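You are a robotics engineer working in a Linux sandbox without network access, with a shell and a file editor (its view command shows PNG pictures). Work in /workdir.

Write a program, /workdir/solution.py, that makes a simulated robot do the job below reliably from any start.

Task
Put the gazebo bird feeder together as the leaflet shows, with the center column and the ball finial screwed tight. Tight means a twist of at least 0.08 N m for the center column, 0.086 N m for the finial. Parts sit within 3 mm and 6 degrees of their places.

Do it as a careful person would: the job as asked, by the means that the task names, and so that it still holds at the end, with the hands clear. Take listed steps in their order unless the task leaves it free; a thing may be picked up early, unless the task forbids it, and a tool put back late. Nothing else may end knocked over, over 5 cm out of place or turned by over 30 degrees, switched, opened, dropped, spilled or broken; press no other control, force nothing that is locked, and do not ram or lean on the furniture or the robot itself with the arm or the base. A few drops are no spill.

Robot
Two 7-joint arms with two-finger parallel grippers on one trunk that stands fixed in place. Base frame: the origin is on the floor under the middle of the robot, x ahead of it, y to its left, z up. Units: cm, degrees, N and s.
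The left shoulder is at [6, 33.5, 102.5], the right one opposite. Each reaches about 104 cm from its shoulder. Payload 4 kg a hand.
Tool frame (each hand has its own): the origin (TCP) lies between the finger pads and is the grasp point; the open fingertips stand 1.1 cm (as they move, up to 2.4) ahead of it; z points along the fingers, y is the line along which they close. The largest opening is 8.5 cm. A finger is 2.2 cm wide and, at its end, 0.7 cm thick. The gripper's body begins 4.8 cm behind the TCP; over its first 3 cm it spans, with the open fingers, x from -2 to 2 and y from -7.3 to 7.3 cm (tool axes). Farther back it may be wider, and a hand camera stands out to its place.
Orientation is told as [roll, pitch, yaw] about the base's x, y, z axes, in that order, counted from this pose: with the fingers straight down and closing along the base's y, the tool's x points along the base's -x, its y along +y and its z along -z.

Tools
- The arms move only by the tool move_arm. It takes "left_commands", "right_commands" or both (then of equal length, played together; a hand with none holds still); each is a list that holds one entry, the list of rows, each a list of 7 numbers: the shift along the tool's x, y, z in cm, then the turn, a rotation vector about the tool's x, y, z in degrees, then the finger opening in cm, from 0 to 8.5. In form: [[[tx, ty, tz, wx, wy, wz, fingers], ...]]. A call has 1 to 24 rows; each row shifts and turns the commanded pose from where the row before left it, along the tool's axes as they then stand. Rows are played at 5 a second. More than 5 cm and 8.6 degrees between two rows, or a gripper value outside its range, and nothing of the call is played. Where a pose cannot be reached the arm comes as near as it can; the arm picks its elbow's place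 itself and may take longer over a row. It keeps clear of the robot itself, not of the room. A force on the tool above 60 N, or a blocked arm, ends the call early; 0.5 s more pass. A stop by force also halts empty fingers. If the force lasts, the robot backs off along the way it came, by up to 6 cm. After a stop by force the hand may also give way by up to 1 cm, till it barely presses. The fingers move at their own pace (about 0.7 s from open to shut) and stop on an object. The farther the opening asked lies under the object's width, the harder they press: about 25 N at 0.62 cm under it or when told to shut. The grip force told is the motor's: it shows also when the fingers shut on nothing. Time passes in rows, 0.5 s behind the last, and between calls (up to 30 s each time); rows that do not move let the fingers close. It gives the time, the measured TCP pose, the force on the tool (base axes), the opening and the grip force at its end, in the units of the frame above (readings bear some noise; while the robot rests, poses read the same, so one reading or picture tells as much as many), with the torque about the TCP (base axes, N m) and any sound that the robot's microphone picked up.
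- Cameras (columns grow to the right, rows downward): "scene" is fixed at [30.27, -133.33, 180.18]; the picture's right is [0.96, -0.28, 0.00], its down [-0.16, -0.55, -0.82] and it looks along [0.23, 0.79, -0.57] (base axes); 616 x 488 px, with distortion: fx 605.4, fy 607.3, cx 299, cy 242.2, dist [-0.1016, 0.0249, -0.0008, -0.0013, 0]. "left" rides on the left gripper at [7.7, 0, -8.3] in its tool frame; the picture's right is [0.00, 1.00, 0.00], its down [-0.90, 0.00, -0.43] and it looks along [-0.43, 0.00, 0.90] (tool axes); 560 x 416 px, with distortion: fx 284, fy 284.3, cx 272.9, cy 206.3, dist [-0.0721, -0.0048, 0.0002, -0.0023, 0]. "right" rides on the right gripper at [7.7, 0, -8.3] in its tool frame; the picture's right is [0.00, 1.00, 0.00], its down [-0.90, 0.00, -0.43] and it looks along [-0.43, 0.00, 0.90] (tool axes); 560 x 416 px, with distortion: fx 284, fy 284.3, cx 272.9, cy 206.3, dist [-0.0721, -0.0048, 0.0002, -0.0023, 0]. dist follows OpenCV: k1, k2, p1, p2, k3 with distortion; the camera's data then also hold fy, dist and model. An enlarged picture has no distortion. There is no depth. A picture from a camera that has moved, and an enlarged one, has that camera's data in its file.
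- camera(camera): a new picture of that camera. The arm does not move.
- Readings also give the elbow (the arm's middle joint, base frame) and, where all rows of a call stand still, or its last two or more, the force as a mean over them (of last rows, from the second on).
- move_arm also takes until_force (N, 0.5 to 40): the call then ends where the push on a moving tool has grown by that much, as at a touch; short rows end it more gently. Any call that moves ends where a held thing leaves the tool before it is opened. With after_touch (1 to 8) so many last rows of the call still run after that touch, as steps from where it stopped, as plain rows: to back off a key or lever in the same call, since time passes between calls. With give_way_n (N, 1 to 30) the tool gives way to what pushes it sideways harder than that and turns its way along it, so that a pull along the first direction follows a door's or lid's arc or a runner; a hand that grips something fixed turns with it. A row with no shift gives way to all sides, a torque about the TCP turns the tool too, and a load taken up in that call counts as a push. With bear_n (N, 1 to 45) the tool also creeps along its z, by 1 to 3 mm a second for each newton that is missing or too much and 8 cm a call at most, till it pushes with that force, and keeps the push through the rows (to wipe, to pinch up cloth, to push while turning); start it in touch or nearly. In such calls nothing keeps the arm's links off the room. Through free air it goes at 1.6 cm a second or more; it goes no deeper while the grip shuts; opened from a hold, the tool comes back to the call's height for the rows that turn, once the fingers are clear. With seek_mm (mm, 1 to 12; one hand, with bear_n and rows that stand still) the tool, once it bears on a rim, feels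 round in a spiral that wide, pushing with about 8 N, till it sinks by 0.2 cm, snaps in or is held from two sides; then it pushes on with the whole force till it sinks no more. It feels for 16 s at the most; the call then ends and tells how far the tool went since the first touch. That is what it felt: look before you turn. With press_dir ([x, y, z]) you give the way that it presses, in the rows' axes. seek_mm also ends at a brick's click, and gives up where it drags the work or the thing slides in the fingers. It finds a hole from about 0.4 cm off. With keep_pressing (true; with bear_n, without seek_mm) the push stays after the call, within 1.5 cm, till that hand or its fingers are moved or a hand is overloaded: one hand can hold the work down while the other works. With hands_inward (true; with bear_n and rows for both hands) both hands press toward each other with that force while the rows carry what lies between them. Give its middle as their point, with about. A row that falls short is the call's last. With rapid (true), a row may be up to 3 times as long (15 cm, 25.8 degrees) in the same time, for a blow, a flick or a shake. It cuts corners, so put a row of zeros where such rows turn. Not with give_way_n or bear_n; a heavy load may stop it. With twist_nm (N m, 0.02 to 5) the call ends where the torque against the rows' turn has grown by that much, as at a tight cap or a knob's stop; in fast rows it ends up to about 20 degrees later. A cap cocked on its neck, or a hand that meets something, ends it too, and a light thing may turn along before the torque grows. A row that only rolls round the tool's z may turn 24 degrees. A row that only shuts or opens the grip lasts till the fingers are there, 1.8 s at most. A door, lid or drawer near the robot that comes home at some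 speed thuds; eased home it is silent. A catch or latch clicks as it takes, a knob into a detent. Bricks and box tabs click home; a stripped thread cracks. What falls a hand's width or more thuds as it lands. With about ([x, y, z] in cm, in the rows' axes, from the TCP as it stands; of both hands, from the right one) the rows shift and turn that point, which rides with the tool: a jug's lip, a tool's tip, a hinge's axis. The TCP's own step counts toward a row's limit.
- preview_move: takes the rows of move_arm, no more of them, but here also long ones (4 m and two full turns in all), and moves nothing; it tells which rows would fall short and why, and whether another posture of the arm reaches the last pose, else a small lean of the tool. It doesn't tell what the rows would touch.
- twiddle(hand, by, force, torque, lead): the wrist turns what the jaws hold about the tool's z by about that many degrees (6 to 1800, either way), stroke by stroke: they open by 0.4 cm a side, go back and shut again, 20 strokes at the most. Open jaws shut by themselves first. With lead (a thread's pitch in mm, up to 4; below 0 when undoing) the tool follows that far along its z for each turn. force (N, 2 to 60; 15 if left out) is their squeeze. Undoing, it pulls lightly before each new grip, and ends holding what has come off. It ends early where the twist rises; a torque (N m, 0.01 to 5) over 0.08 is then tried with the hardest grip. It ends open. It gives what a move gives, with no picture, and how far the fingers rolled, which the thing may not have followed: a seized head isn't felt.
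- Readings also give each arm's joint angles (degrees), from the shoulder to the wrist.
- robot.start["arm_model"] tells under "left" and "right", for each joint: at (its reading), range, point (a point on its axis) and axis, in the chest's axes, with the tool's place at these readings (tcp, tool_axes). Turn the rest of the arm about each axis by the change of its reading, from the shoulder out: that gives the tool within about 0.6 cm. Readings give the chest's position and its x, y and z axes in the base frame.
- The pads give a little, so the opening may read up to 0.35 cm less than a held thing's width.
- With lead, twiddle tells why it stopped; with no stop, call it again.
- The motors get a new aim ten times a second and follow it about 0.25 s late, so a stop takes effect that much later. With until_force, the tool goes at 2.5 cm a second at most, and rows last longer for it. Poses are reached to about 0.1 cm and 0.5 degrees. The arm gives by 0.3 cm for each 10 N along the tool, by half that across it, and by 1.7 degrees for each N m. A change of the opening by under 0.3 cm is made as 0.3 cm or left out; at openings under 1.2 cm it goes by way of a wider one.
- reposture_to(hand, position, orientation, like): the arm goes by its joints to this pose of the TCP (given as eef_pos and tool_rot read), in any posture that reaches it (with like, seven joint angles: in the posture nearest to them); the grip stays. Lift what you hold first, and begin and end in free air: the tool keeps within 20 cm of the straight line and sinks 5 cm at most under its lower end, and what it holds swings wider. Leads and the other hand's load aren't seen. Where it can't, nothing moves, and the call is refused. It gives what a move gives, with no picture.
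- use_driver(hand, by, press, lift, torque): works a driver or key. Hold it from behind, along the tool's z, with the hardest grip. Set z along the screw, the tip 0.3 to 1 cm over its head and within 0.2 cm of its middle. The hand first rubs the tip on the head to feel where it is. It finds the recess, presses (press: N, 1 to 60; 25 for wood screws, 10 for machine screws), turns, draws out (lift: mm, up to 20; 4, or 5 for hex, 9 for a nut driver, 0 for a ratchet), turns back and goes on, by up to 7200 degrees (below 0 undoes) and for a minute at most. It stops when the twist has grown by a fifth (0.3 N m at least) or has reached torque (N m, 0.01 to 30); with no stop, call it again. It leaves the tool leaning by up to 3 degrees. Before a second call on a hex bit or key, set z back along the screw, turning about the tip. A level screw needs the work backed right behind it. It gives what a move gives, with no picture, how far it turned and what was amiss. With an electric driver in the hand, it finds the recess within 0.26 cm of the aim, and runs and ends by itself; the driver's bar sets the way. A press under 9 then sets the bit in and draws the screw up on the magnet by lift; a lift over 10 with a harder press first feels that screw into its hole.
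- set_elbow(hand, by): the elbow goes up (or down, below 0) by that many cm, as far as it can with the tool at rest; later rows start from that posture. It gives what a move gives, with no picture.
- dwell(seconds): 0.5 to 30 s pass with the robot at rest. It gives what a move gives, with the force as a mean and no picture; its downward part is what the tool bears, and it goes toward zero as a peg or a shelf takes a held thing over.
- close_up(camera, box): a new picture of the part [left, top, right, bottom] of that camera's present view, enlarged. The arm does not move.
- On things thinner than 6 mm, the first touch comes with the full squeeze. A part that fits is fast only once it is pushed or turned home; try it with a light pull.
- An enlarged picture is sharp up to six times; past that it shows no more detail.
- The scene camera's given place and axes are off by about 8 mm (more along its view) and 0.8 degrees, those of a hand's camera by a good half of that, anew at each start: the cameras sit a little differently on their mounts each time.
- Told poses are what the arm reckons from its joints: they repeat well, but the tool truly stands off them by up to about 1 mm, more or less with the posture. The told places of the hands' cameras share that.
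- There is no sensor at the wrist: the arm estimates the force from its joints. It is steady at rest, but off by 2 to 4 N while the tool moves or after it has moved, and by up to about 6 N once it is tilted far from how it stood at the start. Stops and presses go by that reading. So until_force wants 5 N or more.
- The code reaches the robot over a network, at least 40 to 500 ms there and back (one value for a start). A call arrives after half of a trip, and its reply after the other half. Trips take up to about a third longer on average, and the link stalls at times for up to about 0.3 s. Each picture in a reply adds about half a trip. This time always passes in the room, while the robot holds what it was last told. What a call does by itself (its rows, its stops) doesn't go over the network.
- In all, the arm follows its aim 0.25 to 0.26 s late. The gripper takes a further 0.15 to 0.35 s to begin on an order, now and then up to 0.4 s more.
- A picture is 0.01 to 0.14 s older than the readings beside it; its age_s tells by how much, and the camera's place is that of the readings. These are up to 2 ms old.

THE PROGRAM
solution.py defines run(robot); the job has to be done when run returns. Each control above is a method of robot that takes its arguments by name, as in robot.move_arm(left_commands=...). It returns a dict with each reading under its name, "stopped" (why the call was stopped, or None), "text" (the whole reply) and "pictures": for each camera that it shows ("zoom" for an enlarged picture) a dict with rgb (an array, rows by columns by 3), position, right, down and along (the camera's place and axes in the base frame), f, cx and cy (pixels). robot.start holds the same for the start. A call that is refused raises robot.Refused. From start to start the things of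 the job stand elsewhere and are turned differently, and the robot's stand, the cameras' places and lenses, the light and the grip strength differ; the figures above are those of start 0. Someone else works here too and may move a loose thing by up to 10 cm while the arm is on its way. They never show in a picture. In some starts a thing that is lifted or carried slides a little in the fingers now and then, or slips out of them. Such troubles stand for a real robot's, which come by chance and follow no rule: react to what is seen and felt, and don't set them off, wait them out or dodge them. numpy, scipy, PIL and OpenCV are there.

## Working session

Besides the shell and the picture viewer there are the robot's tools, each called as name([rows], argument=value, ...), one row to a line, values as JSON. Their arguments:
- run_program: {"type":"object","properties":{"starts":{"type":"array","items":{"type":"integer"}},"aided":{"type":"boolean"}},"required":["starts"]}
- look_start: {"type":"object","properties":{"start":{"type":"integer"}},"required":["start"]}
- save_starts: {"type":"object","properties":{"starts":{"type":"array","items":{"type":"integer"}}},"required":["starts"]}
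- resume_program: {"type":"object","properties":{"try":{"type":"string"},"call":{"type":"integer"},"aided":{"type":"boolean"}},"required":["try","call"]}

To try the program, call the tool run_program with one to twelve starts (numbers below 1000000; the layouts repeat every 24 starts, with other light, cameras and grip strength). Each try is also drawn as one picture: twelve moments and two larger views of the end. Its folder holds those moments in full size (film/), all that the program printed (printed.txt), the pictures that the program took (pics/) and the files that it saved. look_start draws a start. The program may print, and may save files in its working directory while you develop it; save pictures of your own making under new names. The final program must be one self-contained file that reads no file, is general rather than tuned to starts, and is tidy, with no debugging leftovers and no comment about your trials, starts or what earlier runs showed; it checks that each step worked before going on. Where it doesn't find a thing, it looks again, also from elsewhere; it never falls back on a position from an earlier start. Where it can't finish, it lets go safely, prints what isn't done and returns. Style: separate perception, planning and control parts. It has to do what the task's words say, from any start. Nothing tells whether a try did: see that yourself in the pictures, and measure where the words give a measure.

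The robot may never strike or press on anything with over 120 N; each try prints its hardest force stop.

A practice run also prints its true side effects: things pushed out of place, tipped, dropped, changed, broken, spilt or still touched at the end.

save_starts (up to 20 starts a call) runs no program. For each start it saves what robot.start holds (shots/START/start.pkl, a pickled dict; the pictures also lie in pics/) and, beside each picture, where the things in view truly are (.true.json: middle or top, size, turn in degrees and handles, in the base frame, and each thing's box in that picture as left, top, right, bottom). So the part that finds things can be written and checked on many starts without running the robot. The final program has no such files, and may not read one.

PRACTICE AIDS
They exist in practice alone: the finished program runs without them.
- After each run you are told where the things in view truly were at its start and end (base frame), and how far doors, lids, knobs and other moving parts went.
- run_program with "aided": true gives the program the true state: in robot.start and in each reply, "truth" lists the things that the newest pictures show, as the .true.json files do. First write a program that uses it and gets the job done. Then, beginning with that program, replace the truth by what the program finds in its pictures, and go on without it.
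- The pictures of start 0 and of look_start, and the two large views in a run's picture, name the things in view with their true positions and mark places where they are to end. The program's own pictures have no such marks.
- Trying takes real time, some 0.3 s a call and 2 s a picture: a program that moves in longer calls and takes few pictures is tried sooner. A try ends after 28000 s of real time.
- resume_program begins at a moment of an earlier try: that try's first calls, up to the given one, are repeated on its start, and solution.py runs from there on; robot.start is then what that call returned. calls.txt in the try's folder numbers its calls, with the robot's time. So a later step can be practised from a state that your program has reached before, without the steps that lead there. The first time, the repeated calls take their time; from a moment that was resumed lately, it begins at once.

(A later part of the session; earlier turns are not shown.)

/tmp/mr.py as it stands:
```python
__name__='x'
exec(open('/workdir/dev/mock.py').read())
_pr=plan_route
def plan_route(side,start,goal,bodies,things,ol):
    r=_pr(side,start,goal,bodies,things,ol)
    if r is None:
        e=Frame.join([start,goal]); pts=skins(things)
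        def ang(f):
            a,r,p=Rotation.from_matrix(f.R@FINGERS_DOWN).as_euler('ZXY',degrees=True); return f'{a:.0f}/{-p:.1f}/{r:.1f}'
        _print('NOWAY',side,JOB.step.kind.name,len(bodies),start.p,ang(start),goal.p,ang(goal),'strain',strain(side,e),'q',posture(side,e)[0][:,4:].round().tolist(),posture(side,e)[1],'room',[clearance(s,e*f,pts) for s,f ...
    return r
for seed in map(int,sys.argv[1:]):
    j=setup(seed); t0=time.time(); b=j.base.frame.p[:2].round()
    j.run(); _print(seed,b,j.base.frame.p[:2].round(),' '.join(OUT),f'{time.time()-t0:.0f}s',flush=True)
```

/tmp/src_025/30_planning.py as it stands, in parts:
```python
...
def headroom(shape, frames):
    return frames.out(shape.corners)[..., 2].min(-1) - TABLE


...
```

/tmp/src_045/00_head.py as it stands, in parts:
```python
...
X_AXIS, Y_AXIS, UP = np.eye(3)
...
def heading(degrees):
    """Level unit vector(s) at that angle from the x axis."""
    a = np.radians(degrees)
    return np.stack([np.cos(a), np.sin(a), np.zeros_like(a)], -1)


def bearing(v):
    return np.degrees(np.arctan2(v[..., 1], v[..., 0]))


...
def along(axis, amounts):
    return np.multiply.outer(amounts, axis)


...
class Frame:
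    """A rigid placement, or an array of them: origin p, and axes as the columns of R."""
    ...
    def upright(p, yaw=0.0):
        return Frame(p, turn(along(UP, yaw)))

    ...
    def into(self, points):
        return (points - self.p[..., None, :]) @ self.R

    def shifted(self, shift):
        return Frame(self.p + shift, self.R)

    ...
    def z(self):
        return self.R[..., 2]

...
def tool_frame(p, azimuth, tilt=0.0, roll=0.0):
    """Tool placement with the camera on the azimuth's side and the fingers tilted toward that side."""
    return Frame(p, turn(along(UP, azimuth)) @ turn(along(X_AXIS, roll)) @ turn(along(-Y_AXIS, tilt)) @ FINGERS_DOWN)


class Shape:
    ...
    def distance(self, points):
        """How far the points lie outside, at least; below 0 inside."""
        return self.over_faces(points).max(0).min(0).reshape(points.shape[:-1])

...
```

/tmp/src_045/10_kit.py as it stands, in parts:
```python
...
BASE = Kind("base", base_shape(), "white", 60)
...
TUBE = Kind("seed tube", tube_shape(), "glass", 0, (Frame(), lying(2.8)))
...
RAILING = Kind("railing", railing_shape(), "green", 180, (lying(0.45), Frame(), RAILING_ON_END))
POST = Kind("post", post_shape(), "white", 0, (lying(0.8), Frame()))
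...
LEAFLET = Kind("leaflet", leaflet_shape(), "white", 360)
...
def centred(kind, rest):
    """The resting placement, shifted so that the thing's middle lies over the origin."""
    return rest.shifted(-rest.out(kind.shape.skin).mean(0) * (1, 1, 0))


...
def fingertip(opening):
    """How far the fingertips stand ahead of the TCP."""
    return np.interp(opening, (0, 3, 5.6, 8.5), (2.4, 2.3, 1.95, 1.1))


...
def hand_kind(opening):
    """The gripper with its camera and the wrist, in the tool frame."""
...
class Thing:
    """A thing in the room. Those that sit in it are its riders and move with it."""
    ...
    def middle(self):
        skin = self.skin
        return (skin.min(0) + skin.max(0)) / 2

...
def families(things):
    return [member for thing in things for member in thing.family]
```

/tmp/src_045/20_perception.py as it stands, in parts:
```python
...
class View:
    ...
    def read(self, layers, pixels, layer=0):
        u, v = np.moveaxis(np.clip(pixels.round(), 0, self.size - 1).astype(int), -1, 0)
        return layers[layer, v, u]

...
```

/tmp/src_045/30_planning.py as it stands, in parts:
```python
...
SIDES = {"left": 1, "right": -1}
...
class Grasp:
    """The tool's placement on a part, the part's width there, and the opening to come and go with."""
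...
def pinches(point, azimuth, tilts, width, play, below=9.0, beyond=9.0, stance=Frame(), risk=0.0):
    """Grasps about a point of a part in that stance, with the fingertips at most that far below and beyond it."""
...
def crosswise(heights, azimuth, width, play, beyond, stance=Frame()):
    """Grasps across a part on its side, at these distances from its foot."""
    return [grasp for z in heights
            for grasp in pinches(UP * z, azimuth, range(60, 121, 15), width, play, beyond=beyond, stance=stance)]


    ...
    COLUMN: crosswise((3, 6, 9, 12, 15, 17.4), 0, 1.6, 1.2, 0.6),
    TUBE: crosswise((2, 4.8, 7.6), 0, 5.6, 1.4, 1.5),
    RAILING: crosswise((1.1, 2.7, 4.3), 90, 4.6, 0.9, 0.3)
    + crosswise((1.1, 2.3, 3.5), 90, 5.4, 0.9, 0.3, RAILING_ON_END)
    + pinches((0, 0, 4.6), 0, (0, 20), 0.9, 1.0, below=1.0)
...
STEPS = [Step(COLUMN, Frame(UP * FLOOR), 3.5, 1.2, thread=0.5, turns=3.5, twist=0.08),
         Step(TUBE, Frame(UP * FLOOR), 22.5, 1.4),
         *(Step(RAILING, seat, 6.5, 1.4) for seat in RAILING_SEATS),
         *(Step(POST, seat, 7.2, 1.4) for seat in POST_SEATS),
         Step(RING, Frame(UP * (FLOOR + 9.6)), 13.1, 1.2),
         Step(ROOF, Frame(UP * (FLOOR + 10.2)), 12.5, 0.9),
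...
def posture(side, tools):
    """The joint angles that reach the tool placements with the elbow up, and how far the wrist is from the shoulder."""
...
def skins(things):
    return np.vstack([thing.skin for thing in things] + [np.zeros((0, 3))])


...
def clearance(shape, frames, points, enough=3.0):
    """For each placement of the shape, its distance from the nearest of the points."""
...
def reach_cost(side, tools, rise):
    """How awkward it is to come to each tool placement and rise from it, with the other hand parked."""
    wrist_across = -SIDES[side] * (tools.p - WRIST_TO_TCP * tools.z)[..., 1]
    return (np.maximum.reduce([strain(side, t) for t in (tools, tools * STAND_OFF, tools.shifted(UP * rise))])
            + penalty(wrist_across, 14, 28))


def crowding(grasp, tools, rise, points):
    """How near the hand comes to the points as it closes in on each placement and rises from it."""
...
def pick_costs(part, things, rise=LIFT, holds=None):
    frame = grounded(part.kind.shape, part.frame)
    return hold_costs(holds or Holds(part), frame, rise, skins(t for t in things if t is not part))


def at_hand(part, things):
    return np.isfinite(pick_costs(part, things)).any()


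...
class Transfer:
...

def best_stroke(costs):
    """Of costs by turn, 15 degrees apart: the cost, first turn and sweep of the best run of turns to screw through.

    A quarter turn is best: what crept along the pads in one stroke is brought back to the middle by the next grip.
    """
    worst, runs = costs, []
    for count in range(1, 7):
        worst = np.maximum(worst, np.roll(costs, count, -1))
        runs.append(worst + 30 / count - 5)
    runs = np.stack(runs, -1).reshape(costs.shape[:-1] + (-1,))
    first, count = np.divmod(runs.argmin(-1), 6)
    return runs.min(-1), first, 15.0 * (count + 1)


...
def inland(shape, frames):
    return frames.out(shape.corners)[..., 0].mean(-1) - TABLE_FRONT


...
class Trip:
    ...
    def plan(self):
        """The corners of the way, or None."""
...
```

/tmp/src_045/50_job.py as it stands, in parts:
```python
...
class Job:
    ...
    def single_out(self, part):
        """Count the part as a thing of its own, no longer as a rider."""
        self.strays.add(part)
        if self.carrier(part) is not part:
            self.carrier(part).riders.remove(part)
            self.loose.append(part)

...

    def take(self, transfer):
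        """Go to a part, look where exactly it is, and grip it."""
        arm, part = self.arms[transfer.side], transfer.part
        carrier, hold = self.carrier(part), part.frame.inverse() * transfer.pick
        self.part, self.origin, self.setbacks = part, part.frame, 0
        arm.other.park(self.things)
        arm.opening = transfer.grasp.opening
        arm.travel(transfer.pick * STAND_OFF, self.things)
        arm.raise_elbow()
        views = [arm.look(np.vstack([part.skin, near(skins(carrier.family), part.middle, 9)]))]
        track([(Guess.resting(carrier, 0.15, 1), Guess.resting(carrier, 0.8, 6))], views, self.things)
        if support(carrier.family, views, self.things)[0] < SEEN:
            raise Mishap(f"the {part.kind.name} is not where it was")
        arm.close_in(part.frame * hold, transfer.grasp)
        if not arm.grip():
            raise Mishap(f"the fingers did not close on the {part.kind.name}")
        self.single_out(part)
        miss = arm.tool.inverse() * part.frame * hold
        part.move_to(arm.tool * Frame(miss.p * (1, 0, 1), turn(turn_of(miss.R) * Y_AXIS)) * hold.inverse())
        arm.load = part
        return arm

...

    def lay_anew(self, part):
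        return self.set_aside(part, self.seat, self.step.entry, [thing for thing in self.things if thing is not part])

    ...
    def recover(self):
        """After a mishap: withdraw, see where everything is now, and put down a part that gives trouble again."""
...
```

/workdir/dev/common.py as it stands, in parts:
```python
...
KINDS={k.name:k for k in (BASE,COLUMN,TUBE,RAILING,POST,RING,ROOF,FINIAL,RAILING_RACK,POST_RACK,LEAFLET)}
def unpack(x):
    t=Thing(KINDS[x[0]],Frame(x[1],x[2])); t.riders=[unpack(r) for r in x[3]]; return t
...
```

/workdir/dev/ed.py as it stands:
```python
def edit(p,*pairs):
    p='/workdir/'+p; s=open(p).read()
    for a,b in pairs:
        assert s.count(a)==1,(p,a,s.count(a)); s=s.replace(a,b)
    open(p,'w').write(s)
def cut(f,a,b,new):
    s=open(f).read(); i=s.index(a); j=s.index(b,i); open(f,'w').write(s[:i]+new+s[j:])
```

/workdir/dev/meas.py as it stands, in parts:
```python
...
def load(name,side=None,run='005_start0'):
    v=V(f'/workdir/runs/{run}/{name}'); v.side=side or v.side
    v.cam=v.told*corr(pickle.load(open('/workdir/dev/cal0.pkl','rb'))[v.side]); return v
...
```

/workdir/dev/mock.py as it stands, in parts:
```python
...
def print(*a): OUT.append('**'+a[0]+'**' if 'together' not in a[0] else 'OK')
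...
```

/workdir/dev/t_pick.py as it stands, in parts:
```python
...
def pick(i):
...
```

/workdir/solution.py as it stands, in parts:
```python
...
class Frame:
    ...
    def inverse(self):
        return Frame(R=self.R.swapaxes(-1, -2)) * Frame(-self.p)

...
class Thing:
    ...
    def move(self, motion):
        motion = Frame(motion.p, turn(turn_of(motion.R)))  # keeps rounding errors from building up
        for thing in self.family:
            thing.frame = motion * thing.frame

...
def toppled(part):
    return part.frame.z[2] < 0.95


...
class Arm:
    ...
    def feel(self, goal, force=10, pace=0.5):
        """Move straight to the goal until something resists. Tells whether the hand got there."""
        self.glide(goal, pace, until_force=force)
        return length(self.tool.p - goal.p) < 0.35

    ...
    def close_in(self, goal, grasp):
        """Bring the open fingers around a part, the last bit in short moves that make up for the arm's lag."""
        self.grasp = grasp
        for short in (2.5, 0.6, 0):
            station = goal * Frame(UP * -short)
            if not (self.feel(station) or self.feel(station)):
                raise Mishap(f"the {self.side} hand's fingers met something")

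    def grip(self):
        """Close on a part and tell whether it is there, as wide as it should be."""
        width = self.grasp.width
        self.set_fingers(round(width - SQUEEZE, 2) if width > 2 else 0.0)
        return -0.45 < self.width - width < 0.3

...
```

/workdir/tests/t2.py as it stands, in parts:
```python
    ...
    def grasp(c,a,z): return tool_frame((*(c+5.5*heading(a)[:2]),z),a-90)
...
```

```bash
cd /workdir && cat dev/ed.py && cat dev/mr.py && grep -n "WORK_AREA" src/*.py && sed -n 1,200p dev/tail.py | cut -c1-200
```

```text
def edit(p,*pairs):
    p='/workdir/'+p; s=open(p).read()
    for a,b in pairs:
        assert s.count(a)==1,(p,a,s.count(a)); s=s.replace(a,b)
    open(p,'w').write(s)
def cut(f,a,b,new):
    s=open(f).read(); i=s.index(a); j=s.index(b,i); open(f,'w').write(s[:i]+new+s[j:])
__name__='x'
exec(open('/workdir/dev/mock.py').read())
ST={}; _peril=peril; _Trip=Trip
def _pr(*a):
    t=_Trip(*a); r=t.plan(); t.strict or OUT.append('(LOOSE)'); return r if r is None else Frame.join(list(r))
class Trip:
    def __init__(s,*a): s.a=a
    def plan(s): return plan_route(*s.a)
def plan_route(side,start,goal,hand,load,things,ol):
    t0=time.time(); r=_pr(side,start,goal,hand,load,things,ol)
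    if r is None:
        e=Frame.join([start,goal]); pts=skins(things)
        def ang(f):
            a,r,p=Rotation.from_matrix(f.R@FINGERS_DOWN).as_euler('ZXY',degrees=True); return f'{a:.0f}/{-p:.1f}/{r:.1f}'
        _print('NOWAY',side,JOB.step.kind.name,bool(load),start.p,ang(start),goal.p,ang(goal),'strain',strain(side,e),'q',posture(side,e)[0][:,4:].round().tolist(),posture(side,e)[1],'room',clearance(hand,e,pts),arm_gap(side,e,ol))
    elif load:
        c=Frame.join([start,r]); w=Frame.join([between(a,b,int(effort(a,b))+1) for a,b in zip(c,c[1:])])*(start.inverse()*load.frame)
        ST.setdefault(load.kind.name+('' if goal.p[2]>90 or load.kind is not FINIAL else ' aside'),[]).append((len(w),_peril(load.kind.shape,w).mean(),_peril(load.kind.shape,w).sum(),headroom(load.kind.shape,w).mean(),w.p[:,0].mean(),len(r),time.time()-t0))
    return r
for seed in map(int,sys.argv[1:]):
    j=setup(seed); t0=time.time(); b=j.base.frame.p[:2].round(); far=[(t.kind.name,t.frame.p[:2].round()) for t in j.loose[:-1] if t.frame.p[0]>84]
    j.run(); _print(seed,far,b,j.base.frame.p[:2].round(),' '.join(o for o in OUT if o[:3] not in ('rai','pos') or int(o[5:])>3),f'{time.time()-t0:.0f}s',flush=True)
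for k,v in ST.items(): _print('%14s'%k,np.mean(v,0).round(1))
src/20_perception.py:7:WORK_AREA = TABLE_GRID[12:-32:4, 8:-8:4].reshape(-1, 3)
src/20_perception.py:99:        spots = WORK_AREA[self.sees(WORK_AREA, [])]
src/30_planning.py:278:    spots = WORK_AREA[abs(WORK_AREA[:, 1]) < abs(points[:, 1]).max()]


# ---- dev hooks ----
import pickle, time, traceback
np.set_printoptions(precision=2,suppress=True,linewidth=220)
LOG=open('log.txt','w'); DEV={'n':0,'truth':[],'t0':time.time(),'views':[]}
TRUE={'base':'feeder base','eave ring':'eave ring','roof':'shingle roof','seed tube':'seed tube','post':'gazebo post','railing':'gazebo railing'}
def log(*a): print(*a,file=LOG); LOG.flush()
def ang(f):
    a,r,p=Rotation.from_matrix(f.R@FINGERS_DOWN).as_euler('ZXY',degrees=True); return f'{a:.0f}/{-p:.1f}/{r:.1f}'
def err(t):
    c=[x for x in DEV['truth'] if x['name']==TRUE.get(t.kind.name)]
    if not c: return ''
    m=t.frame.p+t.frame.z*t.kind.shape.corners[:,2].max()/2
    x=min(c,key=lambda x:length(np.array(x['centre'])-m)); return f"ERR {m-x['centre']} yaw {wrap(t.frame.yaw-x['yaw'],t.kind.period) if t.kind.period else 0:.1f} truetilt {x['tilt']}"
def desc(t): return f'{t.kind.name} {t.frame.p} yaw {t.frame.yaw:.1f} lean {np.degrees(t.frame.z[:2]).round(1)}'
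def pack(t): return (t.kind.name,np.array(t.frame.p),np.array(t.frame.R),[pack(r) for r in t.riders])
_call=Rig.call
def call(self,control,**k):
    r=_call(self,control,**k); DEV['n']+=1
    side=k.get('hand') or k.get('camera') or ('left' if 'left_commands' in k else 'right')
    if control=='close_up':
        if r.get('truth'):
            names={t['name'] for t in r['truth']}; DEV['truth']=(DEV['truth'] if DEV.get('last')=='close_up' else [])+r['truth']
        p=dict(r['pictures']['zoom']); p['rgb']=cv2.imencode('.png',p['rgb'])[1]
        pickle.dump(dict(pic=p,side=side,reading={a:b for a,b in self.reading.items() if a.startswith(('left_','right_'))},mounts=dict(self.mounts),truth=r.get('truth'),world=[pack(t) for t in DEV['jo
        log(DEV['n'],'   look',side[0],r['pictures']['zoom']['f'])
    else:
        a=self.arms[side]; extra=[x[:60] for x in r if not x.startswith(('left_','right_','chest')) and x not in('text','truth','pictures','time','stopped') and 'joints allow' not in x and not x.start
        rows=k.get(side+'_commands')
        log(DEV['n'],'  ',side[0],f'{len(rows[0])}r' if rows else control,a.tool.p,ang(a.tool),'F',a.reading('contact_force').round(0),'Tz',a.reading('wrist_torque')[2],'g',a.width,round(float(a.readi
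    DEV['last']=control
    return r
Rig.call=call
_track=track
def track(guesses,views,things):
    before=[g[0].thing.frame for g in guesses]; out=_track(guesses,views,things)
    for g,b in zip(guesses,before):
        t=g[0].thing; log('  track',desc(t),'moved',t.frame.p-b.p,turn_of(t.frame.R@b.R.T).round(1),'sup',[('%.2f/%d'%support(t.family,[v],things)) for v in views],err(t))
    return out
def traced(cls,name):
    f=getattr(cls,name)
    def g(self,*a,**k):
        txt=[]
        for x in a:
            if isinstance(x,Transfer): txt.append(f'{x.side} {desc(x.part)} pick {ang(x.pick)} place {x.place.p} {ang(x.place)} cost {x.cost:.1f}')
            if isinstance(x,Step): txt.append(x.kind.name)
            if isinstance(x,Thing): txt.append(desc(x))
        if name=='fit_part': txt.append(self.step.kind.name)
        log('#',name,*txt,'| call',DEV['n'],'real %.0f'%(time.time()-DEV['t0']))
        if name in('fit_part','screw','make_room','recover'):
            pickle.dump(dict(world=[pack(t) for t in self.loose],missing=[pack(t) for t in self.missing],part=next((i for i,t in enumerate(families(self.loose+self.missing)) if t is self.part),None),o
        out=f(self,*a,**k)
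        if name=='inspect': o=self.seat.inverse()*self.part.frame; log('  INSPECT',self.part.kind.name,o.p.round(3).tolist(),turn_of(o.R).round(1))
        return out
    setattr(cls,name,g)
for n in ('survey','make_room','take','insert','screw','fit_part','set_aside','put_down','recover','take_stock','inspect'):
    if hasattr(Job,n): traced(Job,n)
_mi=Mishap.__init__
def mi(self,*a):
    _mi(self,*a); log('!!! MISHAP',*a,'| call',DEV['n']); k=('m',len(DEV['job'].steps)); DEV[k]=DEV.get(k,0)+1
    if DEV[k]>6: raise RuntimeError('dev abort')
_seated=Job.seated
def seated(self,part):
    out=_seated(self,part)
    if any(a.load is part for a in self.arms.values()): o=self.seat.inverse()*self.part.frame; log('  TRY',self.part.kind.name,o.p,wrap(o.yaw,60).round(1),np.degrees(o.z[:2]).round(1),out)
    return out
Job.seated=seated
Mishap.__init__=mi
def restore(job,state):
    K={k.name:k for k in (BASE,COLUMN,TUBE,RAILING,POST,RING,ROOF,FINIAL,RAILING_RACK,POST_RACK,LEAFLET)}
    def un(x):
        t=Thing(K[x[0]],Frame(x[1],x[2])); t.riders=[un(r) for r in x[3]]; return t
    job.loose=[un(x) for x in state['world']]; job.arms['left'].rig.mounts.update(state['mounts']); job.steps=[STEPS[i] for i in state['steps']]
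    job.missing=[un(x) for x in state['missing']]; every=families(job.loose+job.missing); job.base=next(t for t in every if t.kind is BASE)
    job.part=None if state['part'] is None else every[state['part']]; job.origin=Frame(*state['origin']) if state['origin'] else None; job.setbacks=state['setbacks']
    job.strays={t for t in job.loose if t is job.part}; job.fitted=dict(zip(job.base.riders,STEPS))
    for s,(o,l,g) in state['arms'].items():
        a=job.arms[s]; a.opening=o; a.load=job.part if l else None; a.grasp=g and GRASPS[K[g[0]]][g[1]]
_find=find
def find(thing,views,things):
    out=_find(thing,views,things); log('  find',desc(thing),out,err(thing)); return out
_ff=find_fallen
def find_fallen(thing,*a):
    DEV['quiet']=1; out=_ff(thing,*a); DEV['quiet']=0; log('  fallen',desc(thing),'tilt %.0f sup %.2f'%(arccos(thing.frame.z[2]),out),err(thing),'| call',DEV['n']); return out
_confirm=confirm
def confirm(thing,views,things):
    out=_confirm(thing,views,things); DEV.get('quiet') or log('  confirm',desc(thing),'%.2f/%d'%out,err(thing)); return out
RESUME=None
def run(robot):
    job=DEV['job']=Job(robot)
    try:
        if RESUME: RESUME(job)
        else: job.run()
    except Exception:
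        log(traceback.format_exc()); print(traceback.format_exc()[-400:])
    log('end real %.0f'%(time.time()-DEV['t0']))
```

```bash
cd /workdir && python3 - <<'EOF'
exec(open('dev/ed.py').read())
edit('src/30_planning.py',
('''    TUBE: crosswise((2, 4.8, 7.6), 0, 5.6, 1.4, 1.5),
''','''    TUBE: crosswise((2, 4.8, 7.6), 0, 5.6, 1.4, 1.5)
    + pinches((0, 0, 4.8), 0, range(45, 136, 15), 5.6, 1.2, beyond=0.7, risk=2),
'''),
('''def best_stroke(costs):
''','''def hooks(part, way):
    """Grasps, in the outer frame, in which shut fingers reach over the part and down its side that faces that way."""
    skin = part.skin
    for azimuth, tilt, overlap in itertools.product((-40, -20, 0, 20, 40), (0, 20, 35, 45, 55), (0.5, 1.0, 2.0)):
        tool = tool_frame(part.middle, way + azimuth, tilt)
        section = min(1.0, np.ptp(skin, axis=0).min())
        local = tool.into(skin)
        local = local[abs(local[:, 1]) < 1.4]
        crest = local[local[:, 0].argmax()]
        hook = tool * Frame((crest[0] + 1.4, 0, crest[2] + overlap - fingertip(0)))
        yield Grasp(hook, 0, 0, abs(azimuth) / 20 + tilt / 30 + 1 / overlap)


def plan_rake(part, things):
    """How shut fingers can draw a part that no hand can take to where it is handier, or None."""
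    others, shape, plans = [t for t in things if t is not part], part.kind.shape, []
    points = skins(others)
    room = min(clearance(shape, part.frame[None], points)[0] - 0.3, 2)
    for way in bearing(part.frame.z) + np.arange(0, 360, 90):
        goals = part.frame.shifted(along(-heading(way), np.arange(2, 21, 2)))
        goals = goals[np.minimum.accumulate((clearance(shape, goals, points) > room) & (inland(shape, goals) > 10))]
        merits = [min(pick_costs(Thing(part.kind, goal), others).min(), pick_costs(Thing(part.kind, goal), []).min() + 12)
                  + 0.2 * i for i, goal in enumerate(goals)]
        if not np.isfinite(merits).any():
            continue
        goal = goals[int(np.argmin(merits))]
        for hook, side in itertools.product(hooks(part, way), SIDES):
            tools = hook.tool.shifted(along(goal.p - part.frame.p, np.linspace(0, 1, 5)))
            cost = reach_cost(side, tools, 0).max() + hook.cost + min(merits)
            if np.isfinite(cost):
                plans.append(Transfer(side, part, hook, tools[0], tools[-1], goal, cost + crowding(hook, tools, 0, points).max()))
    return min((plan for plan in plans if np.isfinite(plan.cost)), key=lambda plan: plan.cost, default=None)


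def best_stroke(costs):
'''))
EOF
cat > dev/t_roll.py <<'EOF'
exec(open('/workdir/dev/common.py').read())
# parts dropped near the work roll on till they meet something: how many can be taken, directly or after a rake?
rng=np.random.default_rng(int(sys.argv[2])); kind=KINDS[sys.argv[1]]
S=[]
for f in sorted(glob.glob('/workdir/runs/045_*/s0*.pkl')):
    s=pickle.load(open(f,'rb'))
    if s['steps'] and STEPS[s['steps'][0]].kind is kind and s['part'] is None and len(s['world'])>=4: S.append(s)
tally={}
for n in range(int(sys.argv[3])):
    s=S[rng.integers(len(S))]; things=families([unpack(x) for x in s['world']]); base=next(t for t in things if t.kind is BASE)
    part=next(t for t in things if t.kind is kind and t not in base.riders); others=[t for t in things if t is not part]; pts=skins(others)
    while True:
        u=rng.uniform(); p=part.frame.p*(1-u)+base.frame.p*u+rng.normal(0,6,3); p[2]=74; yaw=rng.uniform(0,360)
        f=Frame.upright(p,yaw)*centred(kind,next(r for r in kind.rests if r.z[2]<.5))
        if clearance(kind.shape,f[None],pts)[0]>0.1 and p[0]>49: break
    fs=f.shifted(along(heading(yaw),np.arange(0,rng.exponential(15 if kind is not RAILING else 2)+.1,.2)))
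    ok=np.minimum.accumulate(clearance(kind.shape,fs,pts)>0.1); i=ok.sum()-1
    if not ok.all(): i=max(0,i-int(rng.exponential(5)))
    part.frame=fs[i]; t0=time.time(); r=''
    if part.middle[0]<48: o='floor'
    elif at_hand(part,things): o='direct'
    else:
        r=plan_rake(part,things)
        nb=at_hand(part,[t for t in things if t not in base.family])
        if r: o='rake' if at_hand(Thing(kind,r.goal),others) else 'rake+more'
        else: o='shift base' if nb else 'LOST'
        nearest=min(others,key=lambda t:clearance(kind.shape,part.frame[None],t.skin,10.)[0])
        print(o,nb,part.middle.round(),round(float(bearing(part.frame.z))),nearest.kind.name,clearance(kind.shape,part.frame[None],pts,10.).round(1),r and ((r.goal.p-part.frame.p).round(),round(r.cost,1),round(r.grasp.cost,1)),'%.0fs'%(time.time()-t0),flush=True)
    tally[o]=tally.get(o,0)+1
print(kind.name,tally)
EOF
nproc; (for k in "seed tube" post finial railing; do timeout 500 python3 dev/t_roll.py "$k" 1 40 > "/tmp/roll_$k.txt" 2>&1 & done; wait); tail -n 22 /tmp/roll_*.txt
```

```text
2
==> /tmp/roll_finial.txt <==
rake False [63. 31. 76.] 134 post rack [0.3] (array([ 4., -4.,  0.]), np.float64(4.2), 3.0) 4s
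LOST False [110. -32.  76.] -109 leaflet [10.] None 1s
rake False [64. 25. 76.] 159 post rack [0.4] (array([2., 6., 0.]), np.float64(3.6), 2.2) 2s
finial {'direct': 34, 'rake': 2, 'floor': 3, 'LOST': 1}

==> /tmp/roll_post.txt <==
LOST False [59. 20. 75.] 2 post rack [0.7] None 2s
rake False [53. 18. 75.] -9 post rack [0.8] (array([ 6., -1.,  0.]), np.float64(5.1), 2.0) 2s
shift base True [54. 20. 75.] -117 base [1.3] None 0s
shift base True [64. 23. 75.] 91 post rack [1.6] None 2s
LOST False [56. 19. 75.] -180 base [1.4] None 0s
shift base True [60. 16. 75.] 155 post rack [0.2] None 1s
LOST False [62. 15. 75.] 80 post rack [0.7] None 2s
LOST False [63. 42. 75.] 79 post rack [0.7] None 0s
post {'direct': 31, 'floor': 1, 'LOST': 4, 'rake': 1, 'shift base': 3}

==> /tmp/roll_railing.txt <==
shift base True [62. -8. 74.] 49 base [0.1] None 4s
LOST False [ 56. -13.  74.] -142 railing rack [0.1] None 0s
shift base True [57. -8. 74.] -140 base [0.1] None 1s
railing {'direct': 37, 'shift base': 2, 'LOST': 1}

==> /tmp/roll_seed tube.txt <==
seed tube {'direct': 40}
```

```bash
cd /workdir && python3 - <<'EOF'
exec(open('dev/ed.py').read())
cut('src/30_planning.py','def hooks(part, way):','def best_stroke(costs):','''def hooks(part, way):
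    """Grasps, in the outer frame, that put the shut fingertips just behind a part that is to go that way."""
    hand, skin = hand_kind(0).shape, part.skin
    for azimuth, tilt, share in itertools.product(range(0, 360, 30), (0, 20, 40, 55), (0.3, 0.65)):
        tool = tool_frame(part.middle, way + azimuth, tilt) * Frame(UP * -fingertip(0))
        tool = tool.shifted(UP * (share * np.ptp(skin[:, 2]) - headroom(hand, tool)))
        tools = tool.shifted(along(-heading(way), np.arange(0, 13, 0.2)))
        yield Grasp(next((t for t in tools if hand.distance(t.into(skin)).min() > 0.3), tool), 0, 0, 5 * share + tilt / 30)


def plan_rake(part, things):
    """How shut fingers can slide or roll a part that no hand can take to where it is handier, or None."""
    others, shape, plans = [t for t in things if t is not part], part.kind.shape, []
    points = skins(others)
    room = min(clearance(shape, part.frame[None], points)[0] - 0.2, 0.3)
    for way in bearing(part.frame.z) + np.arange(0, 360, 90):
        goals = part.frame.shifted(along(heading(way), np.arange(2, 21, 2)))
        goals = goals[np.minimum.accumulate((clearance(shape, goals, points) > room) & (inland(shape, goals) > 6))]
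        awkwardness = [min(pick_costs(moved, others).min(), pick_costs(moved, []).min() + 12) + 0.2 * i
                       for i, moved in enumerate(Thing(part.kind, goal) for goal in goals)]
        for hook, side in itertools.product(hooks(part, way), SIDES) if np.isfinite(awkwardness).any() else ():
            goal = goals[int(np.argmin(awkwardness))]
            tools = hook.tool.shifted(along(goal.p - part.frame.p, np.linspace(0, 1, 5)))
            cost = min(awkwardness) + hook.cost + reach_cost(side, tools, 0).max()
            if np.isfinite(cost):
                cost += crowding(hook, tools, 0, points).max() + crowding(hook, tools[:1], 0, part.skin)[0]
                plans.append(Transfer(side, part, hook, tools[0], tools[-1], goal, cost))
    return min((plan for plan in plans if np.isfinite(plan.cost)), key=lambda plan: plan.cost, default=None)


''')
EOF
(timeout 550 python3 dev/t_roll.py "seed tube" 2 200 > /tmp/roll_t.txt 2>&1 & timeout 550 python3 dev/t_roll.py post 1 100 > /tmp/roll_p.txt 2>&1; wait); tail -n 32 /tmp/roll_t.txt /tmp/roll_p.txt
```

```text
==> /tmp/roll_t.txt <==
LOST False [93. -4. 77.] -91 leaflet [0.8] None 1s
rake False [91.  3. 77.] -93 leaflet [0.3] (array([0., 8., 0.]), np.float64(17.3), 4.6) 2s
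LOST False [125. -12.  77.] -88 leaflet [10.] None 0s
seed tube {'direct': 197, 'LOST': 2, 'rake': 1}

==> /tmp/roll_p.txt <==
rake False [59. 20. 75.] 2 post rack [0.7] (array([-6., -0.,  0.]), np.float64(8.3), 3.2) 2s
rake False [53. 18. 75.] -9 post rack [0.8] (array([-2.,  0.,  0.]), np.float64(4.1), 1.5) 2s
shift base True [54. 20. 75.] -117 base [1.3] None 0s
rake True [64. 23. 75.] 91 post rack [1.6] (array([ 0., -2.,  0.]), np.float64(7.8), 2.2) 1s
LOST False [56. 19. 75.] -180 base [1.4] None 1s
shift base True [60. 16. 75.] 155 post rack [0.2] None 1s
rake False [62. 15. 75.] 80 post rack [0.7] (array([-1., -4.,  0.]), np.float64(9.0), 2.2) 3s
rake+more False [63. 42. 75.] 79 post rack [0.7] (array([-0., -2.,  0.]), np.float64(20.6), 2.8) 1s
shift base True [74. -7. 75.] 71 base [0.8] None 2s
rake+more False [62. 15. 75.] 89 post rack [0.2] (array([0., 2., 0.]), np.float64(17.0), 1.5) 2s
rake+more True [59. 15. 75.] 160 base [0.2] (array([-2.,  1.,  0.]), np.float64(24.6), 3.9) 1s
rake True [66.  5. 75.] 156 base [0.6] (array([-2.,  1.,  0.]), np.float64(7.9), 2.2) 2s
shift base True [63. 18. 75.] 147 base [0.1] None 0s
rake True [59. 15. 75.] -170 base [0.7] (array([4., 1., 0.]), np.float64(6.8), 2.2) 2s
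rake True [62. 11. 75.] 170 base [0.3] (array([-4.,  1.,  0.]), np.float64(7.9), 2.8) 2s
rake False [94. 18. 75.] -63 leaflet [1.9] (array([-14.,  -7.,   0.]), np.float64(12.8), 3.3) 1s
rake True [73. -3. 75.] 27 base [0.3] (array([ 2., -4.,  0.]), np.float64(8.8), 2.8) 1s
rake False [56.  9. 75.] 2 post rack [0.4] (array([4., 0., 0.]), np.float64(6.0), 2.2) 2s
rake False [90.  8. 75.] -110 leaflet [2.9] (array([ -7., -19.,   0.]), np.float64(11.1), 2.8) 1s
post {'direct': 78, 'floor': 3, 'rake': 11, 'shift base': 4, 'LOST': 1, 'rake+more': 3}
```

```bash
cd /workdir && python3 - <<'EOF'
exec(open('dev/ed.py').read())
cut('src/30_planning.py','def hooks(part, way):','def plan_rake(','''def hooks(part, way):
    """Grasps, in the outer frame, that put the shut fingertips just behind a part that is to go that way."""
    hand, skin = hand_kind(0).shape, part.skin
    for azimuth, tilt, depth in itertools.product(range(0, 360, 30), (0, 20, 40, 50, 58), (0.55, 1.0, 2.0)):
        tool = tool_frame(part.middle, way + azimuth, tilt) * Frame(UP * -fingertip(0))
        tool = tool.shifted(UP * (np.ptp(skin[:, 2]) - depth - headroom(hand, tool)))
        tools = tool.shifted(along(-heading(way), np.arange(0, 13, 0.2)))
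        hook = next((t for t in tools if hand.distance(t.into(skin)).min() > 0.3), tool)
        yield Grasp(hook, 0, 0, 2 / depth + tilt / 30)


''')
EOF
cat > dev/t_wedge.py <<'EOF'
exec(open('/workdir/dev/common.py').read())
# can a part that has rolled against the leaflet's foot be had?
kind=KINDS[sys.argv[1]]
for f in sorted(glob.glob('/workdir/runs/045_*')):
    s=next((s for s in (pickle.load(open(g,'rb')) for g in sorted(glob.glob(f+'/s0*.pkl'))) if STEPS[s['steps'][0]].kind is kind),None)
    if not s: continue
    things=families([unpack(x) for x in s['world']]); base=next(t for t in things if t.kind is BASE); leaf=next(t for t in things if t.kind is LEAFLET)
    part=next(t for t in things if t.kind is kind and t not in base.riders); others=[t for t in things if t is not part]; row=[]
    for y in (-14,0,14):
        fr=Frame.upright(leaf.frame.p*(1,1,0)+UP*74,leaf.frame.yaw)*Frame((0,y,0))*centred(kind,next(r for r in kind.rests if r.z[2]<.5))
        fs=fr.shifted(along(-X_AXIS,np.arange(0,6,.1))); part.frame=fs[np.argmax(clearance(kind.shape,fs,leaf.skin)>0.4)]
        if at_hand(part,things): row.append('direct')
        else:
            r=plan_rake(part,things); row.append('LOST' if not r else '%s %s %.0f %s'%(r.side[0],(r.goal.p-part.frame.p)[:2].round(),r.cost,at_hand(Thing(kind,r.goal),others)))
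    print(f[-2:],leaf.frame.p[:2].round(),base.frame.p[:2].round(),row,flush=True)
EOF
(timeout 500 python3 dev/t_wedge.py "seed tube" > /tmp/a.txt 2>&1 & timeout 500 python3 dev/t_wedge.py post > /tmp/b.txt 2>&1; wait); cat /tmp/a.txt /tmp/b.txt
```

```text
36 [93.  5.] [62.  2.] ['direct', 'l [0. 6.] 14 True', 'direct']
37 [96. 14.] [62.  1.] ['direct', 'l [ -4. -20.] 13 True', 'l [-4.  1.] 26 False']
38 [97.  2.] [62.  3.] ['LOST', 'LOST', 'direct']
39 [89. -7.] [62.  4.] ['direct', 'direct', 'direct']
40 [97.  7.] [63.  7.] ['LOST', 'LOST', 'direct']
41 [91.  2.] [67.  4.] ['direct', 'direct', 'direct']
42 [88.  7.] [63. 13.] ['direct', 'direct', 'direct']
43 [98.  4.] [63. -4.] ['direct', 'LOST', 'LOST']
36 [93.  5.] [62.  2.] ['LOST', 'LOST', 'LOST']
37 [96. 14.] [62.  1.] ['LOST', 'LOST', 'LOST']
38 [97.  2.] [62.  3.] ['LOST', 'LOST', 'LOST']
39 [89. -7.] [62.  4.] ['LOST', 'LOST', 'LOST']
40 [97.  7.] [63.  7.] ['LOST', 'LOST', 'LOST']
42 [88.  7.] [63. 13.] ['LOST', 'LOST', 'LOST']
43 [98.  4.] [63. -4.] ['LOST', 'LOST', 'LOST']
```

```bash
cd /workdir && cat > /tmp/dbg.py <<'EOF'
exec(open('/workdir/dev/common.py').read())
for run,kind in (('39',POST),('38',POST),('38',TUBE)):
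    f='/workdir/runs/045_start'+run
    s=next((s for s in (pickle.load(open(g,'rb')) for g in sorted(glob.glob(f+'/s0*.pkl'))) if STEPS[s['steps'][0]].kind is kind),None)
    things=families([unpack(x) for x in s['world']]); base=next(t for t in things if t.kind is BASE); leaf=next(t for t in things if t.kind is LEAFLET)
    part=next(t for t in things if t.kind is kind and t not in base.riders); others=[t for t in things if t is not part]; pts=skins(others)
    fr=Frame.upright(leaf.frame.p*(1,1,0)+UP*74,leaf.frame.yaw)*centred(kind,next(r for r in kind.rests if r.z[2]<.5))
    fs=fr.shifted(along(-X_AXIS,np.arange(0,6,.1))); part.frame=fs[np.argmax(clearance(kind.shape,fs,leaf.skin)>0.4)]
    way=leaf.frame.yaw+180
    goals=part.frame.shifted(along(heading(way),np.arange(2,25,2)))
    print(run,kind.name,part.middle,clearance(kind.shape,goals,pts),np.array([pick_costs(Thing(kind,g),others).min() for g in goals]))
    hand=hand_kind(0).shape
    for (az,tilt,depth),h in zip(itertools.product(range(0, 360, 30), (0, 20, 40, 50, 58), (0.55, 1.0, 2.0)),hooks(part,way)):
        if az in(150,180,210) and tilt>=50 and depth<2: print(az,tilt,depth,[posture(sd,h.tool)[1].round(1) for sd in SIDES],[posture(sd,h.tool)[0][5].round(0) for sd in SIDES],clearance(hand,h.tool[None],pts),clearance(hand,h.tool[None],leaf.skin),crowding(h,h.tool[None],0,part.skin))
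EOF
python3 /tmp/dbg.py | sed 's/np.float64//g'
```

```text
39 post [88.14 -7.5  74.8 ] [ 1.71  3.    3.    3.    3.    3.    3.    1.21  0.41 -0.38 -0.38 -0.38] [ inf  inf  inf  inf  inf 2.69 1.73 1.01 0.54 0.32 0.3  1.42]
150 50 0.55 [(68.8), (73.5)] [(12.0), (65.0)] [-0.66] [-0.66] [2.06]
150 50 1.0 [(69.4), (74.1)] [(14.0), (65.0)] [-0.46] [-0.46] [1.99]
150 58 0.55 [(66.7), (72.7)] [(7.0), (58.0)] [-0.66] [-0.66] [2.03]
150 58 1.0 [(67.5), (73.5)] [(6.0), (61.0)] [-0.49] [-0.49] [2.08]
180 50 0.55 [(71.9), (64.4)] [(37.0), (17.0)] [-0.14] [-0.14] [2.09]
180 50 1.0 [(72.4), (65.0)] [(39.0), (17.0)] [-0.61] [-0.61] [1.94]
180 58 0.55 [(70.2), (62.5)] [(32.0), (23.0)] [-0.06] [-0.06] [2.12]
180 58 1.0 [(70.8), (63.1)] [(32.0), (22.0)] [-0.64] [-0.64] [2.37]
210 50 0.55 [(82.6), (64.2)] [(73.0), (15.0)] [-0.46] [-0.46] [2.15]
210 50 1.0 [(83.1), (64.8)] [(73.0), (15.0)] [-0.66] [-0.66] [2.19]
210 58 0.55 [(82.3), (62.3)] [(72.0), (21.0)] [-0.56] [-0.56] [2.19]
210 58 1.0 [(82.9), (63.1)] [(72.0), (20.0)] [-0.49] [-0.49] [2.25]
38 post [96.43  1.39 74.8 ] [ 1.8   3.    3.    3.    3.    3.    3.    3.    3.    3.    1.16 -0.35] [ inf  inf  inf  inf  inf  inf  inf  inf 3.28 2.4  4.66 2.55]
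150 50 0.55 [(73.0), (82.8)] [(29.0), (61.0)] [-0.53] [-0.53] [2.16]
150 50 1.0 [(73.6), (83.4)] [(36.0), (61.0)] [-0.47] [-0.47] [2.2]
150 58 0.55 [(70.9), (81.8)] [(8.0), (59.0)] [-0.52] [-0.52] [2.2]
150 58 1.0 [(71.7), (82.6)] [(11.0), (58.0)] [-0.47] [-0.47] [2.03]
180 50 0.55 [(76.0), (74.6)] [(48.0), (39.0)] [-0.3] [-0.3] [2.24]
180 50 1.0 [(76.5), (75.2)] [(47.0), (39.0)] [-0.51] [-0.51] [2.09]
180 58 0.55 [(74.3), (72.6)] [(42.0), (22.0)] [-0.2] [-0.2] [2.25]
180 58 1.0 [(75.0), (73.4)] [(41.0), (27.0)] [-0.51] [-0.51] [2.09]
210 50 0.55 [(86.6), (75.4)] [(73.0), (41.0)] [-0.38] [-0.38] [2.21]
210 50 1.0 [(87.1), (76.0)] [(72.0), (41.0)] [-0.56] [-0.56] [2.25]
210 58 0.55 [(86.2), (73.4)] [(71.0), (31.0)] [-0.41] [-0.41] [2.24]
210 58 1.0 [(86.9), (74.3)] [(71.0), (33.0)] [-0.66] [-0.66] [2.3]
38 seed tube [95.32  1.86 76.8 ] [ 2.08  3.    3.    3.    3.    3.    3.    3.    2.71  0.85 -0.51 -1.72] [ inf 5.23 4.5  3.79 3.32 2.58 1.79 1.25 1.43 0.98 1.54 4.  ]
150 50 0.55 [(72.2), (82.5)] [(27.0), (64.0)] [1.02] [1.02] [2.35]
150 50 1.0 [(72.6), (82.9)] [(29.0), (64.0)] [0.65] [0.65] [1.98]
150 58 0.55 [(69.8), (81.3)] [(9.0), (61.0)] [0.98] [0.98] [2.1]
150 58 1.0 [(70.2), (81.7)] [(9.0), (60.0)] [0.65] [0.65] [2.16]
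180 50 0.55 [(75.0), (74.0)] [(50.0), (42.0)] [1.85] [1.85] [2.33]
180 50 1.0 [(75.5), (74.6)] [(50.0), (42.0)] [1.24] [1.24] [2.17]
180 58 0.55 [(73.0), (71.8)] [(39.0), (22.0)] [2.08] [2.08] [2.03]
180 58 1.0 [(73.6), (72.4)] [(43.0), (23.0)] [1.34] [1.34] [2.26]
210 50 0.55 [(85.6), (74.7)] [(74.0), (44.0)] [1.27] [1.27] [2.36]
210 50 1.0 [(86.2), (75.5)] [(74.0), (44.0)] [0.63] [0.63] [1.98]
210 58 0.55 [(85.0), (72.5)] [(73.0), (27.0)] [1.25] [1.25] [2.11]
210 58 1.0 [(85.6), (73.3)] [(72.0), (31.0)] [0.69] [0.69] [2.16]
```

```bash
cd /workdir && python3 - <<'EOF'
exec(open('dev/ed.py').read())
edit('src/50_job.py',
('''    def take(self, transfer):
        """Go to a part, look where exactly it is, and grip it."""
''','''    def approach(self, transfer):
        """Go to a part, look where exactly it is, and bring the fingers to it."""
'''),
('''        arm.close_in(part.frame * hold, transfer.grasp)
        if not arm.grip():
''','''        arm.close_in(part.frame * hold, transfer.grasp)
        return arm

    def take(self, transfer):
        part, hold = transfer.part, transfer.part.frame.inverse() * transfer.pick
        arm = self.approach(transfer)
        if not arm.grip():
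'''),
('''    def lay_anew(self, part):
''','''    def rake(self, part):
        """Draw a fallen part into the open, and see where it has come to rest. Tells whether that could be tried."""
        transfer = plan_rake(part, self.things)
        if transfer:
            arm = self.approach(transfer)
            start = arm.tool
            self.single_out(part)
            arm.feel(start.shifted(transfer.place.p - transfer.pick.p), 12, 0.3)
            part.move(Frame(arm.tool.p - start.p))
            self.recover()
        return bool(transfer)

    def lay_anew(self, part):
        if toppled(part) and not at_hand(part, self.things):
            return self.rake(part)
'''))
edit('dev/tail.py',("'make_room','take','insert'","'make_room','approach','rake','insert'"))
EOF
sed -n 326,345p runs/045_start41/log.txt | cut -c1-160; grep -n "^# " runs/045_start41/log.txt | sed -n 15,30p | cut -c1-120; grep -n "^# fit_part" runs/045_start36/log.txt; python3 dev/st.py runs/045_start41/s0342.pkl; tail -3 solution.py | cut -c1-200
```

```text
247    r 8r [ 66.89 -14.23  93.97] -94/-55.1/-0.1 F [-0.  1.  0.] Tz 0.02 g 7.64 0 q [-13  53 -14  70 -48  68 -66] t 615.4  
248    r 11r [ 66.97 -14.24 109.97] -94/-55.0/-0.1 F [-1. -1.  0.] Tz -0.04 g 7.64 0 q [-12  44 -13  56 -46  83 -84] t 618.5  
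249    r 7r [ 58.48 -26.12 110.07] -104/-40.0/-1.5 F [-1.  2.  0.] Tz -0.09 g 7.64 0 q [-18  27  -6  75 -38  81 -85] t 621.0  
250    r 7r [ 49.97 -38.01 109.94] -115/-25.1/0.0 F [-2. -0.  2.] Tz -0.02 g 7.64 0 q [-23  15   2  84 -26  81 -86] t 623.3  
251    r 1r [ 50.   -38.   109.92] -115/-25.1/-0.1 F [-1. -0.  2.] Tz -0.01 g 8.52 0 q [-22  15   2  84 -26  81 -86] t 625.1  
252    l set_elbow [ 49.97  37.93 110.05] 115/-24.9/-0.4 F [-0.  0.  1.] Tz 0.14 g 8.52 0 q [ -4  15  27  85 -32  84 -81] t 626.4  [('left hand out of reach, ap
253    l 9r [ 63.92  16.03 101.91] 85/5.1/0.4 F [0. 2. 2.] Tz 0.08 g 8.52 0 q [ 26  45  20  45  -9  93 -96] t 629.1  
254    look l 271.6
255    l 13r [ 57.98  16.   112.03] 0/27.4/-0.4 F [0. 1. 2.] Tz -0.06 g 8.52 0 q [ 29  14   7  83  10  58 -27] t 633.4  
256    look l 271.6
257    l 20r [ 59.97   9.97 101.91] -135/4.7/-0.4 F [0. 2. 1.] Tz 0.34 g 8.52 0 q [ 12  44 -22  48  11  91 107] t 639.0  
258    look l 271.6
259    l 19r [ 49.87  38.09 110.02] 0/0.2/-0.4 F [1. 0. 0.] Tz 0.17 g 8.52 0 q [ 0 17 10 76 -3 87  9] t 644.4  
260    l 7r [ 49.91  38.07 110.01] 38/-7.6/-5.9 F [-1.  1.  0.] Tz 0.32 g 8.52 0 q [ -2  21  16  72 -14  93 -20] t 646.8  
261    l 7r [ 49.98  37.99 110.02] 77/-17.1/-6.4 F [-1.  1.  1.] Tz 0.25 g 8.52 0 q [ -4  20  22  76 -25  92 -50] t 649.1  
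262    l 7r [ 49.98  37.93 109.95] 115/-25.2/0.2 F [-0. -1.  2.] Tz 0.21 g 8.52 0 q [ -3  16  28  85 -33  85 -80] t 651.6  
263    l set_elbow [ 49.97  37.94 109.95] 115/-25.2/0.2 F [-0. -1.  2.] Tz 0.21 g 8.52 0 q [ -3  16  28  85 -33  85 -80] t 652.9  [('left hand out of reach, app
264    r 9r [ 63.97 -15.99 101.94] -85/5.2/0.0 F [-3. -0. -1.] Tz 0.17 g 8.52 0 q [  19   45    0   45    5   92 -104] t 655.8  
265    look r 271.6
266    r 13r [ 57.96 -16.09 112.01] 0/27.0/0.1 F [-1. -1.  1.] Tz 0.05 g 8.52 0 q [ 11  15 -17  82  19  60 -32] t 659.9  
279:# inspect | call 210 real 547
304:# inspect | call 232 real 583
309:# fit_part seed tube | call 234 real 585
310:# take right seed tube [66.15 -8.9  73.93] yaw -3.2 lean [0. 0.] pick -93/-55.0/-0.0 place [66.56  4.39 83.15] -96/-
324:# recover | call 245 real 601
353:# take_stock | call 273 real 637
439:# fit_part seed tube | call 342 real 820
440:# set_aside seed tube [88.71  0.15 76.73] yaw -4.2 lean [ -4.2 -57.1] | call 342 real 821
441:# make_room | call 342 real 821
442:# take left base [66.55  4.51 73.93] yaw 23.8 lean [0. 0.] pick 9/30.0/-0.0 place [68.33  4.41 92.96] 24/30.0/0.0 co
458:# set_aside seed tube [88.71  0.15 76.73] yaw -4.2 lean [ -4.2 -57.1] | call 356 real 853
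460:# recover | call 356 real 854
490:# take_stock | call 385 real 887
499:# fit_part seed tube | call 385 real 890
500:# set_aside seed tube [88.74  0.28 76.69] yaw -3.9 lean [ -3.9 -57.2] | call 385 real 891
501:# make_room | call 385 real 891
123:# fit_part center column | call 75 real 312
293:# fit_part seed tube | call 222 real 545
334:# fit_part railing | call 250 real 589
377:# fit_part railing | call 280 real 640
428:# fit_part railing | call 318 real 695
472:# fit_part railing | call 349 real 747
513:# fit_part railing | call 377 real 788
571:# fit_part railing | call 422 real 856
613:# fit_part post | call 451 real 895
658:# fit_part post | call 483 real 946
699:# fit_part post | call 511 real 990
737:# fit_part post | call 536 real 1031
777:# fit_part post | call 563 real 1072
818:# fit_part post | call 591 real 1115
867:# fit_part eave ring | call 627 real 1170
910:# fit_part roof | call 657 real 1225
953:# fit_part finial | call 687 real 1300
2238 solution.py
STATE=pickle.loads(b'\x80\x04\x95F\x10\x00\x00\x00\x00\x00\x00}\x94(\x8c\x05world\x94]\x94((\x8c\x07leaflet\x94\x8c\x16numpy._core.multiarray\x94\x8c\x0c_reconstruct\x94\x93\x94\x8c\x05numpy\x94\x8c\x
def RESUME(job):
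    restore(job,STATE); job.assemble()
```

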